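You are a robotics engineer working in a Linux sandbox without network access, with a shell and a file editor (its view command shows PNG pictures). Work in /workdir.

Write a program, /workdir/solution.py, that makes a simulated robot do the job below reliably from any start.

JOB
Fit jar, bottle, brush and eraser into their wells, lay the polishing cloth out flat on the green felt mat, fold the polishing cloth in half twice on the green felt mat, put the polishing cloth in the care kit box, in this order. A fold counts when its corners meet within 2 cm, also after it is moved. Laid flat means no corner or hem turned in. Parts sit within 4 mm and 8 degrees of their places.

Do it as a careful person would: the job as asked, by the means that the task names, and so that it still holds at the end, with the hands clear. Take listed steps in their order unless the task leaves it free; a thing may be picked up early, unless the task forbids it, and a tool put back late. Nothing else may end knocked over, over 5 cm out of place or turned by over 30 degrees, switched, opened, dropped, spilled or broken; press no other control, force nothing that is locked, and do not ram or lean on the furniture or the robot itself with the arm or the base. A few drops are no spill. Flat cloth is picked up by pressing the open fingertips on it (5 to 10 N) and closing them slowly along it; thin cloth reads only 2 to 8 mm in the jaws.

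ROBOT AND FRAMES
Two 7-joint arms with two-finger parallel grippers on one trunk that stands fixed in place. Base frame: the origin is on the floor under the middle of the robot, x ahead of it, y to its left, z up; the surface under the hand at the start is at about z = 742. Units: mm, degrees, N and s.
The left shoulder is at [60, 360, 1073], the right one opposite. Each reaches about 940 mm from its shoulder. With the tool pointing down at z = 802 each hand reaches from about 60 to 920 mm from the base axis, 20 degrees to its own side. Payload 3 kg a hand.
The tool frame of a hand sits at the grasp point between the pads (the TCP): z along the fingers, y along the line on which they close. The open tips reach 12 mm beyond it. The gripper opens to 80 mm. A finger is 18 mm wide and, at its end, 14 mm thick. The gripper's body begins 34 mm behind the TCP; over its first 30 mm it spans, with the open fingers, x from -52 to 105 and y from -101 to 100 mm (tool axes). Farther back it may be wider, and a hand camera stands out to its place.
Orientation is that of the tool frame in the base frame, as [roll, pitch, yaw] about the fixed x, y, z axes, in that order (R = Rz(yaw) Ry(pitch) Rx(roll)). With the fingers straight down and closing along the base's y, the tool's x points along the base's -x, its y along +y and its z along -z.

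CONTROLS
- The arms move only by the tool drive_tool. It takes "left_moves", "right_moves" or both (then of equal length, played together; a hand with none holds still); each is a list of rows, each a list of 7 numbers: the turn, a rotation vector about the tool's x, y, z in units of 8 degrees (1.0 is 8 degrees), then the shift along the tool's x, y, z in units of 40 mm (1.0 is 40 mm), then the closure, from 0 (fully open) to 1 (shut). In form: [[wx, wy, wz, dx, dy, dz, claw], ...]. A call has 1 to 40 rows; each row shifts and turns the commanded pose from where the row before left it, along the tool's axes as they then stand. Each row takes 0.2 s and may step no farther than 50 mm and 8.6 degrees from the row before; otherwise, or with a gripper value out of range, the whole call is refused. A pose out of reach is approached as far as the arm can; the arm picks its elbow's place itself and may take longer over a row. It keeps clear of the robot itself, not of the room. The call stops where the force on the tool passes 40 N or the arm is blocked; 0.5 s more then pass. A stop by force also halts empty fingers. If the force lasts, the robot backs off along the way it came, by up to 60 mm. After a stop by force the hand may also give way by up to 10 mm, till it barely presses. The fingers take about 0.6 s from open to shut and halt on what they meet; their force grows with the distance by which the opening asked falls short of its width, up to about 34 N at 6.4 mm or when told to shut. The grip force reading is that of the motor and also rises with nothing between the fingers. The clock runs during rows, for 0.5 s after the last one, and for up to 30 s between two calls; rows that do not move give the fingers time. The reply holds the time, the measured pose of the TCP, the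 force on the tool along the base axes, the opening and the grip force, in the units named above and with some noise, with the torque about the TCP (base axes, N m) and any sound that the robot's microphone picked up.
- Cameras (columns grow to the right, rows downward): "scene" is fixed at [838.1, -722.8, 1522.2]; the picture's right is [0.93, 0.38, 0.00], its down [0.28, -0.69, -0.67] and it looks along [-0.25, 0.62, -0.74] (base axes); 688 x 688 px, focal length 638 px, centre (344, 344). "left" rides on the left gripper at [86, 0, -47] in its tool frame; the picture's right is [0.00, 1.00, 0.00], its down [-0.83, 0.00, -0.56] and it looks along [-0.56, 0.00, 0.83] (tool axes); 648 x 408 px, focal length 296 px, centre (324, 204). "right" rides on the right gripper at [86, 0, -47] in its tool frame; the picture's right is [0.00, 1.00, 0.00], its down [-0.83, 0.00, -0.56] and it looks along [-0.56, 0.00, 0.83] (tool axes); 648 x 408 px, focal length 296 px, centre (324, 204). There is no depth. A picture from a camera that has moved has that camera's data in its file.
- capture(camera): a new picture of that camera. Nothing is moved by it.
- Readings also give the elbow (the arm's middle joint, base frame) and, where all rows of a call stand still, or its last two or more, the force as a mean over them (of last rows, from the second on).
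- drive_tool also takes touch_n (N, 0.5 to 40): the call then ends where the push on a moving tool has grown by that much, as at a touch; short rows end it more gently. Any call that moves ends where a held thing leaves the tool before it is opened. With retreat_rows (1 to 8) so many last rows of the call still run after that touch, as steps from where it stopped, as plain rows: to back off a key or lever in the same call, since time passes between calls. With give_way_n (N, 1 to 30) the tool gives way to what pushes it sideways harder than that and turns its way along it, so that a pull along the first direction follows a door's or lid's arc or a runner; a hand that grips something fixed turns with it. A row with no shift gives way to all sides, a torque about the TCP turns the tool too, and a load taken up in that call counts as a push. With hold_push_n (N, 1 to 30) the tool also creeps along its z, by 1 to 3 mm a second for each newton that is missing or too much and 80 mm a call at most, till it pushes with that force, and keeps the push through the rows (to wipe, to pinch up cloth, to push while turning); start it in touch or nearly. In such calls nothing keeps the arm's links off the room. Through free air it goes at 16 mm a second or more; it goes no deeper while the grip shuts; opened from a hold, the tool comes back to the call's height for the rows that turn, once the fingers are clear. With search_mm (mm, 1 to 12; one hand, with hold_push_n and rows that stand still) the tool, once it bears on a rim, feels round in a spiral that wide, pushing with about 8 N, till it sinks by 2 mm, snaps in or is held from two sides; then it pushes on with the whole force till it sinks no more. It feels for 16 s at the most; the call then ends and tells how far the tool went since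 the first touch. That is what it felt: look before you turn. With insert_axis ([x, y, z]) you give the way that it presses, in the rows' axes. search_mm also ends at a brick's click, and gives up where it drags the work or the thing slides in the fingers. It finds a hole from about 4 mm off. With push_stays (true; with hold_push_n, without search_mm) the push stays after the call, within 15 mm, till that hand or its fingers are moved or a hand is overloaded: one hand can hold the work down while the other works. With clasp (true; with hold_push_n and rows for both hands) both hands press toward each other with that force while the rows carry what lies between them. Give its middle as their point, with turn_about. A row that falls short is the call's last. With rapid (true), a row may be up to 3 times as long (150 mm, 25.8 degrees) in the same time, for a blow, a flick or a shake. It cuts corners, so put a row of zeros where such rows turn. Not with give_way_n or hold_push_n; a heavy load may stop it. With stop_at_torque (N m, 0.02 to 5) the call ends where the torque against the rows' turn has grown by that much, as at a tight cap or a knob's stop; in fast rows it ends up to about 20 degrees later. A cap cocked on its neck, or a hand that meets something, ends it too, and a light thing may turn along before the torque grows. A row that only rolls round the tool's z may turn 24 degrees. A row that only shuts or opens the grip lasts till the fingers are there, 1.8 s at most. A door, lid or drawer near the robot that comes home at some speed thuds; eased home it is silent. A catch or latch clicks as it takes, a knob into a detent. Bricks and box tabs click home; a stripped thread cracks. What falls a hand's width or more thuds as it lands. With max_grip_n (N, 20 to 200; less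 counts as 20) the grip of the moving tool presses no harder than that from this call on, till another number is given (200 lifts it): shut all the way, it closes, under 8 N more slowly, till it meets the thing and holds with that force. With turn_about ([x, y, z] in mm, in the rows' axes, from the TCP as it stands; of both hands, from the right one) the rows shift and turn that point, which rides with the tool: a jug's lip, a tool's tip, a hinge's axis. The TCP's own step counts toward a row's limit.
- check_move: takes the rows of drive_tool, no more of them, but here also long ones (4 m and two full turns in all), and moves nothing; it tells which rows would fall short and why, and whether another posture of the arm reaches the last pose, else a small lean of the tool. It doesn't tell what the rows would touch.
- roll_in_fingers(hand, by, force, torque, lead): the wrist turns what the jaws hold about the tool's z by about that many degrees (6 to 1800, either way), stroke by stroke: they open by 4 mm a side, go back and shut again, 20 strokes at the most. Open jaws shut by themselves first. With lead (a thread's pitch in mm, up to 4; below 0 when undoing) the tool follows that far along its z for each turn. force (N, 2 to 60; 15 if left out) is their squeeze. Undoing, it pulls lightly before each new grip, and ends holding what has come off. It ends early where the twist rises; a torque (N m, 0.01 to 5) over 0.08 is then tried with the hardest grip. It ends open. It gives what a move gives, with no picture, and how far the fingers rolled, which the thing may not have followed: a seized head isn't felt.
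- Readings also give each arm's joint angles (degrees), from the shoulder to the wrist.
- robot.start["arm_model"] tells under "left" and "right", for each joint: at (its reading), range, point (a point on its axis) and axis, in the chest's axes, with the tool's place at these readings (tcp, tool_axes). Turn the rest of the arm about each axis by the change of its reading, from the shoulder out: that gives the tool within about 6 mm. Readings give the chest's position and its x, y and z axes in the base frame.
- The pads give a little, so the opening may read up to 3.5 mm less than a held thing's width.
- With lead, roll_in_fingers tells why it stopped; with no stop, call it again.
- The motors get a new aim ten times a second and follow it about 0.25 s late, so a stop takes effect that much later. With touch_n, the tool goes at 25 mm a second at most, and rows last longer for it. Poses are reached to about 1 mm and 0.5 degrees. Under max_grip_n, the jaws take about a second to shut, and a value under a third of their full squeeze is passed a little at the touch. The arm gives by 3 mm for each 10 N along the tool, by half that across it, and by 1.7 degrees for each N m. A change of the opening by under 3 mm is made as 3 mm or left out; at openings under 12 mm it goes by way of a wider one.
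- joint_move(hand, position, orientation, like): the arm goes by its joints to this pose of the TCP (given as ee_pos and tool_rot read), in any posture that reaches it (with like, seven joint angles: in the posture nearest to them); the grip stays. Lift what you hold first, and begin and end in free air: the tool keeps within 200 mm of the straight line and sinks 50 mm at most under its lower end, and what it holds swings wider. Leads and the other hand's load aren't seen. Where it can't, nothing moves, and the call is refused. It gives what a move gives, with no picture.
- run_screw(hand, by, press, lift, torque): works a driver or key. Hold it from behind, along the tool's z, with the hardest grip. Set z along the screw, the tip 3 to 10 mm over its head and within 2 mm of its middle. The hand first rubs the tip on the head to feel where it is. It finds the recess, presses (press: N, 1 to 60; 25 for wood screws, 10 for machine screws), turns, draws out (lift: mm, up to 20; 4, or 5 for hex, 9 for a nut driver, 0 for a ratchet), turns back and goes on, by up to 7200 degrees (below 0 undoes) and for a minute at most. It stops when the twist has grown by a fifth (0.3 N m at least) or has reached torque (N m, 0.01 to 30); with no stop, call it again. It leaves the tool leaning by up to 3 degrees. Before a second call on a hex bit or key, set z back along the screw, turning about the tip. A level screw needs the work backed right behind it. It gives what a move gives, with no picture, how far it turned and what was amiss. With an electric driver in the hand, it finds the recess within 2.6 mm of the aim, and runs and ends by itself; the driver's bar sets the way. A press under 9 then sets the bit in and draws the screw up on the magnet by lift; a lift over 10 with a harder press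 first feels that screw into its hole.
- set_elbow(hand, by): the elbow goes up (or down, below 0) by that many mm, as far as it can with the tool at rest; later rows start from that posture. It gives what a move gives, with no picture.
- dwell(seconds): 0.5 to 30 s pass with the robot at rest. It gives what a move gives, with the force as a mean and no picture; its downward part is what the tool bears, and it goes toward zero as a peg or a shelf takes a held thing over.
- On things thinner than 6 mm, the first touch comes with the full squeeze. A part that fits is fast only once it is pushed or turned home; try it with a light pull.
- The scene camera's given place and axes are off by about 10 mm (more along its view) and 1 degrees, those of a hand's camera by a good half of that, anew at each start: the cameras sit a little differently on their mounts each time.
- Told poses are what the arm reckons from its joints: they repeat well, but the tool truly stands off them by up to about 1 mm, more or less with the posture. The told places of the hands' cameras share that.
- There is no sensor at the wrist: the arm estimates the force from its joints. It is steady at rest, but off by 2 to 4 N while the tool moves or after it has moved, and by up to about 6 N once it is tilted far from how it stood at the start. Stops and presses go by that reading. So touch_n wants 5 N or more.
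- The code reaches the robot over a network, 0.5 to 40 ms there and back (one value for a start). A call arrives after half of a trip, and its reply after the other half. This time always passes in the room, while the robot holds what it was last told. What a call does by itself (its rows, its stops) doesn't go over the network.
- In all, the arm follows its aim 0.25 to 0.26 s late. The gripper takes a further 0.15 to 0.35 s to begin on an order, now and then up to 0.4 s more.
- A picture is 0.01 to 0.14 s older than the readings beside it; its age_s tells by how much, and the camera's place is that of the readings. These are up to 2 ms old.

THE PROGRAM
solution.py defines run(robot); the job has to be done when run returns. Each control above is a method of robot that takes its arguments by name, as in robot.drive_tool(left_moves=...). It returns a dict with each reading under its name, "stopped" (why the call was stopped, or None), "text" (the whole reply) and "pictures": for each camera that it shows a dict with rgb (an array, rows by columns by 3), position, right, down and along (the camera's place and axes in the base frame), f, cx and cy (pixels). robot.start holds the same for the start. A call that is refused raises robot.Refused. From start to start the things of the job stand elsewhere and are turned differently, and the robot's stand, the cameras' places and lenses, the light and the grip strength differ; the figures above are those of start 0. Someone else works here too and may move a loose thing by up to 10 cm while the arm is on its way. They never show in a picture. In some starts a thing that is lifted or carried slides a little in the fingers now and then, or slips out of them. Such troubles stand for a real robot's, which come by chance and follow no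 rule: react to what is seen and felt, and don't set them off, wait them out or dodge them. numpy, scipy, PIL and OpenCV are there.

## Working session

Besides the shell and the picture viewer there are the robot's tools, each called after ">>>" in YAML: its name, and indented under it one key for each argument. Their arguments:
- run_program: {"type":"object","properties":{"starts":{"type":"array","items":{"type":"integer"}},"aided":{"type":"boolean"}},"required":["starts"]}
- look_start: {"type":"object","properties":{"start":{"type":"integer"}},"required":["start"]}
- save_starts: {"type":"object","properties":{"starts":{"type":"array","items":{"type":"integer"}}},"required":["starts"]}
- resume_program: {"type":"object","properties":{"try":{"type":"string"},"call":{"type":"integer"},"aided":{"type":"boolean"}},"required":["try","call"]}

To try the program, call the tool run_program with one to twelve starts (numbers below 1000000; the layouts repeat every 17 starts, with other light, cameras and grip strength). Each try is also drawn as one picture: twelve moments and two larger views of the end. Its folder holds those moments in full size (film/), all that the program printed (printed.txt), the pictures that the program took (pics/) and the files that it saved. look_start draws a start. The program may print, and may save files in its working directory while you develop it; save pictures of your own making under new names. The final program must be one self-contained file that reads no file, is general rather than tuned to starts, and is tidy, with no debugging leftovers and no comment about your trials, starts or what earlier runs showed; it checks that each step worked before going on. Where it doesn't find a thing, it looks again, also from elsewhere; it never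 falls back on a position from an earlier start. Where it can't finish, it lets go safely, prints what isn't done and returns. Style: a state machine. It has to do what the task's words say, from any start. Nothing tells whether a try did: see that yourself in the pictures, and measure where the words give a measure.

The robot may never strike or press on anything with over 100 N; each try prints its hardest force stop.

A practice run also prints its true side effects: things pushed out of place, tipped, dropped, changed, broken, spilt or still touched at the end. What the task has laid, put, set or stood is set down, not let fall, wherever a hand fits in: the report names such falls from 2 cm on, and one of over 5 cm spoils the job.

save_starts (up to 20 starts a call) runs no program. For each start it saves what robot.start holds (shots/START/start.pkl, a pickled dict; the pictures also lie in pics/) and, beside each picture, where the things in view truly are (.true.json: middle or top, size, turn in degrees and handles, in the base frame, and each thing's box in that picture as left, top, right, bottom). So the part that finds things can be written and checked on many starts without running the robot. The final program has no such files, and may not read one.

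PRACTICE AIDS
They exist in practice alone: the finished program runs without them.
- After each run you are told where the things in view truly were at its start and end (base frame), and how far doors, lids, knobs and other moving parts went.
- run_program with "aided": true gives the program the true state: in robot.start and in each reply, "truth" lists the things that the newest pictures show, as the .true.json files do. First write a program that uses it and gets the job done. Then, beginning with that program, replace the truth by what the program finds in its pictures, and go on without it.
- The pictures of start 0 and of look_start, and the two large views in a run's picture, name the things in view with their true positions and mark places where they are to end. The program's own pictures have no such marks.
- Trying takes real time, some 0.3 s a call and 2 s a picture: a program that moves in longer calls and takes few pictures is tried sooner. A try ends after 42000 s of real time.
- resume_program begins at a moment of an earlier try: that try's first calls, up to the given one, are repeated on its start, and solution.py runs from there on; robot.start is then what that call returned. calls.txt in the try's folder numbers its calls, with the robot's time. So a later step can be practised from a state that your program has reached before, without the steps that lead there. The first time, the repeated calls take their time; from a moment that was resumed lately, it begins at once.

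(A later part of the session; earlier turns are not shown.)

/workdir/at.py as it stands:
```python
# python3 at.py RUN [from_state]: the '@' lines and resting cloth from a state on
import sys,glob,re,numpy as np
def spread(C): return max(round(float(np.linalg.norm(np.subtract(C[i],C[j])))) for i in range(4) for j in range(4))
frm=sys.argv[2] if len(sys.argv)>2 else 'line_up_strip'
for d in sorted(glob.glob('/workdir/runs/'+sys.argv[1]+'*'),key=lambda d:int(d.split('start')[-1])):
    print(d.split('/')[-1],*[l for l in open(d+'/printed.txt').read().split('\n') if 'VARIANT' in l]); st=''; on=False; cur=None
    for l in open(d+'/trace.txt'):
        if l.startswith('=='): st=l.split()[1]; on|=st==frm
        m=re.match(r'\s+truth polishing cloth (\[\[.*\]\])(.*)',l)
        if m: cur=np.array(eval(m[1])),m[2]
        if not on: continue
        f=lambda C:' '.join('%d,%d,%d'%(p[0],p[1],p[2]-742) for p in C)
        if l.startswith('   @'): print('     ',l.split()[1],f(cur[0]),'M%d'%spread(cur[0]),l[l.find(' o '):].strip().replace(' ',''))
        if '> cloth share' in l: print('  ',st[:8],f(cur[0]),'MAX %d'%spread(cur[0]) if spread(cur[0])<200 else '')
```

>>> run_program:
  starts: [137,138,139,140,141,142,143,144,145,146,147,148]
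  aided: true

```text
start 137: the program ran to its end; ended at 410 s after 272 calls; force stops 0; side effects: none; picture: runs/088_start137/film.png
truly, at the start (base frame, mm): shoe cream jar middle [771.0, 137.0, 763.0], turned 8.0 degrees; sole wash bottle middle [644.0, 92.0, 788.0], turned 176.0 degrees; polish brush middle [727.0, -64.0, 760.0], turned -42.0 degrees; suede eraser middle [636.0, -26.0, 758.0], turned 113.0 degrees; polishing cloth middle [732.0, 288.0, 753.0], its own corners [[635.0, 385.0, 744.0], [553.0, 281.0, 743.0], [834.0, 223.0, 743.0], [907.0, 314.0, 749.0]], 39% lying open; green felt mat top [710.0, 35.0, 742.0], turned 90.0 degrees; care kit box top [616.0, -270.0, 746.0], turned -90.0 degrees; care kit box middle [655.0, -270.0, 755.0], turned -90.0 degrees; number one cube middle [580.0, 590.0, 754.0], turned -96.0 degrees; harbour style block middle [642.0, 595.0, 754.0], turned -87.0 degrees
truly, at the end (base frame, mm): shoe cream jar middle [757.0, -204.0, 771.0], turned 1.0 degrees; sole wash bottle middle [758.0, -262.0, 796.0], turned 175.0 degrees; polish brush middle [773.0, -326.0, 768.0], turned -90.0 degrees; suede eraser middle [736.0, -328.0, 766.0], turned 90.0 degrees; polishing cloth middle [642.0, -284.0, 757.0], its own corners [[554.0, -217.0, 747.0], [583.0, -220.0, 752.0], [562.0, -223.0, 749.0], [560.0, -226.0, 749.0]], 24% lying open; green felt mat top [710.0, 35.0, 742.0], turned 90.0 degrees; care kit box top [616.0, -270.0, 746.0], turned -90.0 degrees; care kit box middle [655.0, -270.0, 755.0], turned -90.0 degrees
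stand_part inspect_part smooth_cloth smooth_cloth centre_cloth fold_once fold_twice take_packet stow_packet check_packet check_parts Not done: fit the jar.

start 138: the program ran to its end; ended at 356 s after 239 calls; force stops 0; side effects: none; picture: runs/088_start138/film.png
truly, at the start (base frame, mm): shoe cream jar middle [651.0, -90.0, 763.0], turned 116.0 degrees; sole wash bottle middle [700.0, 81.0, 788.0], turned -176.0 degrees; polish brush middle [536.0, -148.0, 760.0], turned -88.0 degrees; suede eraser middle [670.0, -206.0, 758.0], turned -46.0 degrees; polishing cloth middle [694.0, 240.0, 753.0], its own corners [[586.0, 324.0, 744.0], [517.0, 210.0, 743.0], [804.0, 189.0, 743.0], [865.0, 286.0, 746.0]], 40% lying open; green felt mat top [710.0, -65.0, 742.0], turned 90.0 degrees; care kit box top [616.0, -370.0, 746.0], turned -90.0 degrees; number one cube middle [580.0, 490.0, 754.0], turned -96.0 degrees; harbour style block middle [642.0, 495.0, 754.0], turned -87.0 degrees; care kit box middle [655.0, -370.0, 755.0], turned -90.0 degrees; sale header middle [780.0, 510.0, 781.0], turned -90.0 degrees; header rack middle [780.0, 510.0, 750.0], turned -90.0 degrees; number zero cube middle [642.0, 580.0, 754.0], turned -82.0 degrees; dune style block middle [580.0, 580.0, 754.0], turned -90.0 degrees
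truly, at the end (base frame, mm): shoe cream jar middle [757.0, -304.0, 771.0], turned 117.0 degrees; sole wash bottle middle [758.0, -362.0, 796.0], turned -175.0 degrees; polish brush middle [773.0, -428.0, 768.0], turned -90.0 degrees; suede eraser middle [735.0, -427.0, 766.0], turned 90.0 degrees; polishing cloth middle [628.0, -363.0, 752.0], its own corners [[533.0, -316.0, 747.0], [562.0, -287.0, 747.0], [549.0, -293.0, 747.0], [536.0, -323.0, 749.0]], 27% lying open; green felt mat top [710.0, -65.0, 742.0], turned 90.0 degrees; care kit box top [616.0, -370.0, 746.0], turned -90.0 degrees; number one cube middle [580.0, 490.0, 754.0], turned -96.0 degrees; dune style block middle [580.0, 580.0, 754.0], turned -90.0 degrees; harbour style block middle [642.0, 495.0, 754.0], turned -87.0 degrees; number zero cube middle [642.0, 580.0, 754.0], turned -82.0 degrees; care kit box middle [655.0, -370.0, 755.0], turned -90.0 degrees; meadow style block middle [704.0, 580.0, 754.0], turned -88.0 degrees; sale header middle [780.0, 510.0, 781.0], turned -90.0 degrees; header rack middle [780.0, 510.0, 750.0], turned -90.0 degrees
smooth_cloth smooth_cloth centre_cloth fold_once fold_twice take_packet stow_packet check_packet check_parts Done.

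start 139: the program ran to its end; ended at 346 s after 241 calls; force stops 0; side effects: none; picture: runs/088_start139/film.png
truly, at the start (base frame, mm): shoe cream jar middle [721.0, 160.0, 763.0], turned -170.0 degrees; sole wash bottle middle [563.0, -6.0, 788.0], turned 32.0 degrees; polish brush middle [727.0, 20.0, 760.0], turned -111.0 degrees; suede eraser middle [626.0, 75.0, 758.0], turned 134.0 degrees; polishing cloth middle [723.0, 269.0, 753.0], its own corners [[615.0, 352.0, 744.0], [546.0, 240.0, 743.0], [833.0, 218.0, 743.0], [892.0, 317.0, 747.0]], 38% lying open; green felt mat top [710.0, 35.0, 742.0], turned 90.0 degrees; care kit box top [616.0, -270.0, 746.0], turned -90.0 degrees; care kit box middle [655.0, -270.0, 755.0], turned -90.0 degrees; number one cube middle [580.0, 590.0, 754.0], turned -96.0 degrees; harbour style block middle [642.0, 595.0, 754.0], turned -87.0 degrees
truly, at the end (base frame, mm): shoe cream jar middle [757.0, -204.0, 771.0], turned -170.0 degrees; sole wash bottle middle [758.0, -262.0, 796.0], turned 33.0 degrees; polish brush middle [772.0, -328.0, 768.0], turned -90.0 degrees; suede eraser middle [735.0, -328.0, 766.0], turned 90.0 degrees; polishing cloth middle [632.0, -279.0, 752.0], its own corners [[541.0, -216.0, 747.0], [675.0, -306.0, 776.0], [545.0, -214.0, 750.0], [539.0, -229.0, 749.0]], 26% lying open; green felt mat top [710.0, 35.0, 742.0], turned 90.0 degrees; care kit box top [616.0, -270.0, 746.0], turned -90.0 degrees; care kit box middle [655.0, -270.0, 755.0], turned -90.0 degrees
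smooth_cloth smooth_cloth centre_cloth fold_once fold_twice take_packet stow_packet check_packet check_parts Done.

start 140: the program ran to its end; ended at 344 s after 239 calls; force stops 0; side effects: none; picture: runs/088_start140/film.png
truly, at the start (base frame, mm): shoe cream jar middle [575.0, 49.0, 763.0], turned 173.0 degrees; sole wash bottle middle [753.0, 34.0, 788.0], turned 107.0 degrees; polish brush middle [727.0, -106.0, 760.0], turned 113.0 degrees; suede eraser middle [575.0, -182.0, 758.0], turned 45.0 degrees; polishing cloth middle [705.0, 215.0, 753.0], its own corners [[593.0, 294.0, 744.0], [530.0, 177.0, 743.0], [818.0, 170.0, 743.0], [873.0, 269.0, 750.0]], 38% lying open; green felt mat top [710.0, -65.0, 742.0], turned 90.0 degrees; care kit box top [616.0, -370.0, 746.0], turned -90.0 degrees; care kit box middle [655.0, -370.0, 755.0], turned -90.0 degrees; number one cube middle [580.0, 490.0, 754.0], turned -96.0 degrees; harbour style block middle [642.0, 495.0, 754.0], turned -87.0 degrees
truly, at the end (base frame, mm): shoe cream jar middle [756.0, -303.0, 771.0], turned 173.0 degrees; sole wash bottle middle [758.0, -362.0, 796.0], turned 107.0 degrees; polish brush middle [773.0, -428.0, 768.0], turned 90.0 degrees; suede eraser middle [735.0, -429.0, 766.0], turned 90.0 degrees; polishing cloth middle [626.0, -380.0, 754.0], its own corners [[549.0, -312.0, 747.0], [630.0, -323.0, 767.0], [535.0, -314.0, 747.0], [551.0, -317.0, 749.0]], 25% lying open; green felt mat top [710.0, -65.0, 742.0], turned 90.0 degrees; care kit box top [616.0, -370.0, 746.0], turned -90.0 degrees; care kit box middle [655.0, -370.0, 755.0], turned -90.0 degrees
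smooth_cloth smooth_cloth centre_cloth fold_once fold_twice take_packet stow_packet check_packet check_parts Done.

start 141: the program ran to its end; ended at 375 s after 262 calls; force stops 0; side effects: none; picture: runs/088_start141/film.png
truly, at the start (base frame, mm): shoe cream jar middle [588.0, 87.0, 763.0], turned 40.0 degrees; sole wash bottle middle [768.0, -9.0, 788.0], turned -25.0 degrees; polish brush middle [497.0, -53.0, 760.0], turned 88.0 degrees; suede eraser middle [638.0, 172.0, 758.0], turned -173.0 degrees; polishing cloth middle [704.0, 322.0, 753.0], its own corners [[604.0, 415.0, 744.0], [526.0, 306.0, 743.0], [809.0, 261.0, 743.0], [877.0, 353.0, 747.0]], 39% lying open; green felt mat top [710.0, 35.0, 742.0], turned 90.0 degrees; care kit box top [616.0, -270.0, 746.0], turned -90.0 degrees; care kit box middle [655.0, -270.0, 755.0], turned -90.0 degrees
truly, at the end (base frame, mm): shoe cream jar middle [758.0, -204.0, 771.0], turned 40.0 degrees; sole wash bottle middle [758.0, -262.0, 796.0], turned -25.0 degrees; polish brush middle [775.0, -329.0, 768.0], turned 90.0 degrees; suede eraser middle [735.0, -327.0, 766.0], turned 89.0 degrees; polishing cloth middle [628.0, -278.0, 752.0], its own corners [[555.0, -204.0, 747.0], [562.0, -203.0, 752.0], [549.0, -203.0, 750.0], [556.0, -214.0, 749.0]], 28% lying open; green felt mat top [710.0, 35.0, 742.0], turned 90.0 degrees; care kit box top [616.0, -270.0, 746.0], turned -90.0 degrees; care kit box middle [655.0, -270.0, 755.0], turned -90.0 degrees
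smooth_cloth smooth_cloth centre_cloth fold_once fold_twice take_packet stow_packet check_packet check_parts Done.

start 142: the program ran to its end; ended at 375 s after 260 calls; force stops 0; side effects: none; picture: runs/088_start142/film.png
truly, at the start (base frame, mm): shoe cream jar middle [612.0, 60.0, 763.0], turned 175.0 degrees; sole wash bottle middle [605.0, -69.0, 788.0], turned 27.0 degrees; polish brush middle [724.0, -10.0, 760.0], turned 103.0 degrees; suede eraser middle [579.0, -191.0, 758.0], turned 137.0 degrees; polishing cloth middle [695.0, 201.0, 753.0], its own corners [[602.0, 300.0, 744.0], [516.0, 198.0, 743.0], [795.0, 133.0, 743.0], [871.0, 219.0, 750.0]], 39% lying open; green felt mat top [710.0, -65.0, 742.0], turned 90.0 degrees; care kit box top [616.0, -370.0, 746.0], turned -90.0 degrees; care kit box middle [655.0, -370.0, 755.0], turned -90.0 degrees; number one cube middle [580.0, 490.0, 754.0], turned -96.0 degrees; harbour style block middle [642.0, 495.0, 754.0], turned -87.0 degrees
truly, at the end (base frame, mm): shoe cream jar middle [757.0, -303.0, 771.0], turned 176.0 degrees; sole wash bottle middle [757.0, -362.0, 796.0], turned 28.0 degrees; polish brush middle [773.0, -428.0, 768.0], turned 90.0 degrees; suede eraser middle [735.0, -427.0, 766.0], turned -90.0 degrees; polishing cloth middle [637.0, -385.0, 762.0], its own corners [[559.0, -306.0, 747.0], [662.0, -389.0, 795.0], [576.0, -312.0, 752.0], [571.0, -311.0, 749.0]], 21% lying open; green felt mat top [710.0, -65.0, 742.0], turned 90.0 degrees; care kit box top [616.0, -370.0, 746.0], turned -90.0 degrees; number one cube middle [580.0, 490.0, 754.0], turned -96.0 degrees; dune style block middle [580.0, 580.0, 754.0], turned -90.0 degrees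; harbour style block middle [642.0, 495.0, 754.0], turned -87.0 degrees; number zero cube middle [642.0, 580.0, 754.0], turned -82.0 degrees; care kit box middle [655.0, -370.0, 755.0], turned -90.0 degrees; meadow style block middle [704.0, 580.0, 754.0], turned -88.0 degrees; sale header middle [780.0, 510.0, 781.0], turned -90.0 degrees; header rack middle [780.0, 510.0, 750.0], turned -90.0 degrees
smooth_cloth smooth_cloth centre_cloth fold_once fold_twice take_packet take_packet stow_packet check_packet Stopped: the cloth does not lie neatly in the box.
Not done: put it in the box.

start 143: the program ran to its end; ended at 374 s after 252 calls; force stops 1, the hardest at 40 N; side effects: none; picture: runs/088_start143/film.png
truly, at the start (base frame, mm): shoe cream jar middle [579.0, 15.0, 763.0], turned 118.0 degrees; sole wash bottle middle [666.0, -115.0, 788.0], turned -130.0 degrees; polish brush middle [592.0, -186.0, 760.0], turned 101.0 degrees; suede eraser middle [764.0, -23.0, 758.0], turned 144.0 degrees; polishing cloth middle [734.0, 223.0, 753.0], its own corners [[631.0, 314.0, 744.0], [555.0, 206.0, 743.0], [839.0, 164.0, 743.0], [907.0, 258.0, 749.0]], 39% lying open; green felt mat top [710.0, -65.0, 742.0], turned 90.0 degrees; care kit box top [616.0, -370.0, 746.0], turned -90.0 degrees; care kit box middle [655.0, -370.0, 755.0], turned -90.0 degrees; number one cube middle [580.0, 490.0, 754.0], turned -96.0 degrees; harbour style block middle [642.0, 495.0, 754.0], turned -87.0 degrees
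truly, at the end (base frame, mm): shoe cream jar middle [757.0, -303.0, 771.0], turned 118.0 degrees; sole wash bottle middle [757.0, -361.0, 796.0], turned -130.0 degrees; polish brush middle [773.0, -428.0, 768.0], turned 90.0 degrees; suede eraser middle [735.0, -428.0, 766.0], turned 90.0 degrees; polishing cloth middle [632.0, -381.0, 754.0], its own corners [[535.0, -325.0, 747.0], [633.0, -318.0, 771.0], [535.0, -333.0, 750.0], [540.0, -332.0, 749.0]], 25% lying open; green felt mat top [710.0, -65.0, 742.0], turned 90.0 degrees; care kit box top [616.0, -370.0, 746.0], turned -90.0 degrees; care kit box middle [655.0, -370.0, 755.0], turned -90.0 degrees; sale header middle [780.0, 510.0, 781.0], turned -90.0 degrees
smooth_cloth smooth_cloth centre_cloth fold_once fold_twice take_packet stow_packet check_packet check_parts Done.

start 144: the program ran to its end; ended at 422 s after 284 calls; force stops 0; side effects: none; picture: runs/088_start144/film.png
truly, at the start (base frame, mm): shoe cream jar middle [708.0, 9.0, 763.0], turned -91.0 degrees; sole wash bottle middle [650.0, 120.0, 788.0], turned -131.0 degrees; polish brush middle [580.0, 39.0, 760.0], turned 120.0 degrees; suede eraser middle [791.0, -45.0, 758.0], turned 76.0 degrees; polishing cloth middle [785.0, 337.0, 753.0], its own corners [[663.0, 399.0, 744.0], [617.0, 274.0, 743.0], [902.0, 307.0, 743.0], [945.0, 411.0, 750.0]], 39% lying open; green felt mat top [760.0, 35.0, 742.0], turned 90.0 degrees; care kit box top [666.0, -270.0, 746.0], turned -90.0 degrees; care kit box middle [705.0, -270.0, 755.0], turned -90.0 degrees
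truly, at the end (base frame, mm): shoe cream jar middle [807.0, -204.0, 771.0], turned -57.0 degrees; sole wash bottle middle [808.0, -263.0, 796.0], turned -131.0 degrees; polish brush middle [823.0, -328.0, 768.0], turned 90.0 degrees; suede eraser middle [784.0, -328.0, 766.0], turned 90.0 degrees; polishing cloth middle [679.0, -273.0, 753.0], its own corners [[592.0, -213.0, 747.0], [624.0, -190.0, 750.0], [603.0, -196.0, 748.0], [605.0, -210.0, 748.0]], 28% lying open; green felt mat top [760.0, 35.0, 742.0], turned 90.0 degrees; care kit box top [666.0, -270.0, 746.0], turned -90.0 degrees; number one cube middle [630.0, 590.0, 754.0], turned -96.0 degrees; harbour style block middle [692.0, 595.0, 754.0], turned -87.0 degrees; dune style block middle [630.0, 680.0, 754.0], turned -90.0 degrees; care kit box middle [705.0, -270.0, 755.0], turned -90.0 degrees; number zero cube middle [692.0, 680.0, 754.0], turned -82.0 degrees
stand_part inspect_part inspect_part smooth_cloth smooth_cloth centre_cloth fold_once fold_twice take_packet stow_packet check_packet check_parts Done.

start 145: the program ran to its end; ended at 357 s after 240 calls; force stops 0; side effects: none; picture: runs/088_start145/film.png
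truly, at the start (base frame, mm): shoe cream jar middle [517.0, 17.0, 763.0], turned 84.0 degrees; sole wash bottle middle [618.0, -121.0, 788.0], turned 137.0 degrees; polish brush middle [494.0, -106.0, 760.0], turned -112.0 degrees; suede eraser middle [749.0, -63.0, 758.0], turned -33.0 degrees; polishing cloth middle [725.0, 167.0, 753.0], its own corners [[631.0, 265.0, 744.0], [546.0, 163.0, 743.0], [826.0, 99.0, 743.0], [900.0, 189.0, 748.0]], 39% lying open; green felt mat top [710.0, -115.0, 742.0], turned 90.0 degrees; care kit box top [616.0, -420.0, 746.0], turned -90.0 degrees; care kit box middle [655.0, -420.0, 755.0], turned -90.0 degrees
truly, at the end (base frame, mm): shoe cream jar middle [758.0, -354.0, 771.0], turned 84.0 degrees; sole wash bottle middle [758.0, -411.0, 796.0], turned 137.0 degrees; polish brush middle [774.0, -477.0, 768.0], turned -90.0 degrees; suede eraser middle [735.0, -478.0, 766.0], turned -90.0 degrees; polishing cloth middle [626.0, -425.0, 753.0], its own corners [[530.0, -364.0, 747.0], [631.0, -393.0, 750.0], [544.0, -371.0, 754.0], [534.0, -370.0, 749.0]], 27% lying open; green felt mat top [710.0, -115.0, 742.0], turned 90.0 degrees; care kit box top [616.0, -420.0, 746.0], turned -90.0 degrees; number one cube middle [580.0, 440.0, 754.0], turned -96.0 degrees; dune style block middle [580.0, 530.0, 754.0], turned -90.0 degrees; harbour style block middle [642.0, 445.0, 754.0], turned -87.0 degrees; number zero cube middle [642.0, 530.0, 754.0], turned -82.0 degrees; care kit box middle [655.0, -420.0, 755.0], turned -90.0 degrees; meadow style block middle [704.0, 530.0, 754.0], turned -88.0 degrees; sale header middle [780.0, 460.0, 781.0], turned -90.0 degrees; header rack middle [780.0, 460.0, 750.0], turned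 -90.0 degrees
smooth_cloth smooth_cloth centre_cloth fold_once fold_twice take_packet stow_packet check_packet check_parts Done.

start 146: the program ran to its end; ended at 382 s after 272 calls; force stops 0; side effects: none; picture: runs/088_start146/film.png
truly, at the start (base frame, mm): shoe cream jar middle [737.0, -102.0, 763.0], turned 55.0 degrees; sole wash bottle middle [649.0, -152.0, 788.0], turned -33.0 degrees; polish brush middle [583.0, -143.0, 760.0], turned -86.0 degrees; suede eraser middle [587.0, -61.0, 758.0], turned -165.0 degrees; polishing cloth middle [727.0, 243.0, 753.0], its own corners [[623.0, 332.0, 744.0], [550.0, 220.0, 743.0], [834.0, 187.0, 743.0], [899.0, 280.0, 749.0]], 39% lying open; green felt mat top [710.0, -15.0, 742.0], turned 90.0 degrees; care kit box top [616.0, -320.0, 746.0], turned -90.0 degrees; care kit box middle [655.0, -320.0, 755.0], turned -90.0 degrees
truly, at the end (base frame, mm): shoe cream jar middle [757.0, -254.0, 771.0], turned 55.0 degrees; sole wash bottle middle [758.0, -311.0, 796.0], turned -32.0 degrees; polish brush middle [773.0, -376.0, 768.0], turned -90.0 degrees; suede eraser middle [736.0, -377.0, 766.0], turned 90.0 degrees; polishing cloth middle [619.0, -320.0, 755.0], its own corners [[563.0, -238.0, 747.0], [532.0, -260.0, 748.0], [525.0, -263.0, 747.0], [563.0, -248.0, 749.0]], 28% lying open; green felt mat top [710.0, -15.0, 742.0], turned 90.0 degrees; care kit box top [616.0, -320.0, 746.0], turned -90.0 degrees; number one cube middle [580.0, 540.0, 754.0], turned -96.0 degrees; harbour style block middle [642.0, 545.0, 754.0], turned -87.0 degrees; dune style block middle [580.0, 630.0, 754.0], turned -90.0 degrees; care kit box middle [655.0, -320.0, 755.0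], turned -90.0 degrees; number zero cube middle [642.0, 630.0, 754.0], turned -82.0 degrees; meadow style block middle [704.0, 630.0, 754.0], turned -88.0 degrees; sale header middle [780.0, 560.0, 781.0], turned -90.0 degrees
inspect_part smooth_cloth smooth_cloth centre_cloth fold_once fold_twice take_packet stow_packet check_packet check_parts Done.

start 147: the program ran to its end; ended at 418 s after 296 calls; force stops 0; side effects: none; picture: runs/088_start147/film.png
truly, at the start (base frame, mm): shoe cream jar middle [764.0, -85.0, 763.0], turned 102.0 degrees; sole wash bottle middle [612.0, 65.0, 788.0], turned -176.0 degrees; polish brush middle [702.0, -7.0, 760.0], turned -34.0 degrees; suede eraser middle [555.0, 121.0, 758.0], turned -164.0 degrees; polishing cloth middle [719.0, 317.0, 753.0], its own corners [[605.0, 393.0, 744.0], [543.0, 277.0, 743.0], [832.0, 273.0, 743.0], [884.0, 377.0, 748.0]], 39% lying open; green felt mat top [710.0, 35.0, 742.0], turned 90.0 degrees; care kit box top [616.0, -270.0, 746.0], turned -90.0 degrees; care kit box middle [655.0, -270.0, 755.0], turned -90.0 degrees; number one cube middle [580.0, 590.0, 754.0], turned -96.0 degrees; harbour style block middle [642.0, 595.0, 754.0], turned -87.0 degrees
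truly, at the end (base frame, mm): shoe cream jar middle [758.0, -204.0, 771.0], turned 96.0 degrees; sole wash bottle middle [757.0, -262.0, 796.0], turned -176.0 degrees; polish brush middle [772.0, -328.0, 768.0], turned -90.0 degrees; suede eraser middle [735.0, -328.0, 766.0], turned 90.0 degrees; polishing cloth middle [630.0, -271.0, 754.0], its own corners [[547.0, -204.0, 747.0], [671.0, -301.0, 773.0], [618.0, -198.0, 754.0], [550.0, -212.0, 749.0]], 25% lying open; green felt mat top [710.0, 35.0, 742.0], turned 90.0 degrees; care kit box top [616.0, -270.0, 746.0], turned -90.0 degrees; number one cube middle [580.0, 590.0, 754.0], turned -96.0 degrees; harbour style block middle [642.0, 595.0, 754.0], turned -87.0 degrees; dune style block middle [580.0, 680.0, 754.0], turned -90.0 degrees; care kit box middle [655.0, -270.0, 755.0], turned -90.0 degrees; number zero cube middle [642.0, 680.0, 754.0], turned -82.0 degrees
inspect_part smooth_cloth smooth_cloth centre_cloth fold_once fold_twice fold_twice take_packet stow_packet check_packet check_parts Done.

start 148: the program ran to its end; ended at 342 s after 237 calls; force stops 0; side effects: none; picture: runs/088_start148/film.png
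truly, at the start (base frame, mm): shoe cream jar middle [666.0, 25.0, 763.0], turned -87.0 degrees; sole wash bottle middle [520.0, -205.0, 788.0], turned 9.0 degrees; polish brush middle [651.0, -115.0, 760.0], turned 160.0 degrees; suede eraser middle [566.0, -117.0, 758.0], turned -175.0 degrees; polishing cloth middle [714.0, 209.0, 753.0], its own corners [[621.0, 310.0, 744.0], [534.0, 209.0, 743.0], [813.0, 140.0, 743.0], [889.0, 227.0, 749.0]], 39% lying open; green felt mat top [710.0, -65.0, 742.0], turned 90.0 degrees; care kit box top [616.0, -370.0, 746.0], turned -90.0 degrees; care kit box middle [655.0, -370.0, 755.0], turned -90.0 degrees; harbour style block middle [642.0, 495.0, 754.0], turned -87.0 degrees
truly, at the end (base frame, mm): shoe cream jar middle [758.0, -304.0, 771.0], turned -87.0 degrees; sole wash bottle middle [757.0, -361.0, 796.0], turned 9.0 degrees; polish brush middle [773.0, -429.0, 768.0], turned -90.0 degrees; suede eraser middle [735.0, -428.0, 766.0], turned 90.0 degrees; polishing cloth middle [631.0, -370.0, 755.0], its own corners [[553.0, -302.0, 747.0], [623.0, -308.0, 756.0], [655.0, -312.0, 752.0], [555.0, -308.0, 749.0]], 25% lying open; green felt mat top [710.0, -65.0, 742.0], turned 90.0 degrees; care kit box top [616.0, -370.0, 746.0], turned -90.0 degrees; care kit box middle [655.0, -370.0, 755.0], turned -90.0 degrees; sale header middle [780.0, 510.0, 781.0], turned -90.0 degrees
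smooth_cloth smooth_cloth centre_cloth fold_once fold_twice take_packet stow_packet check_packet check_parts Done.
```

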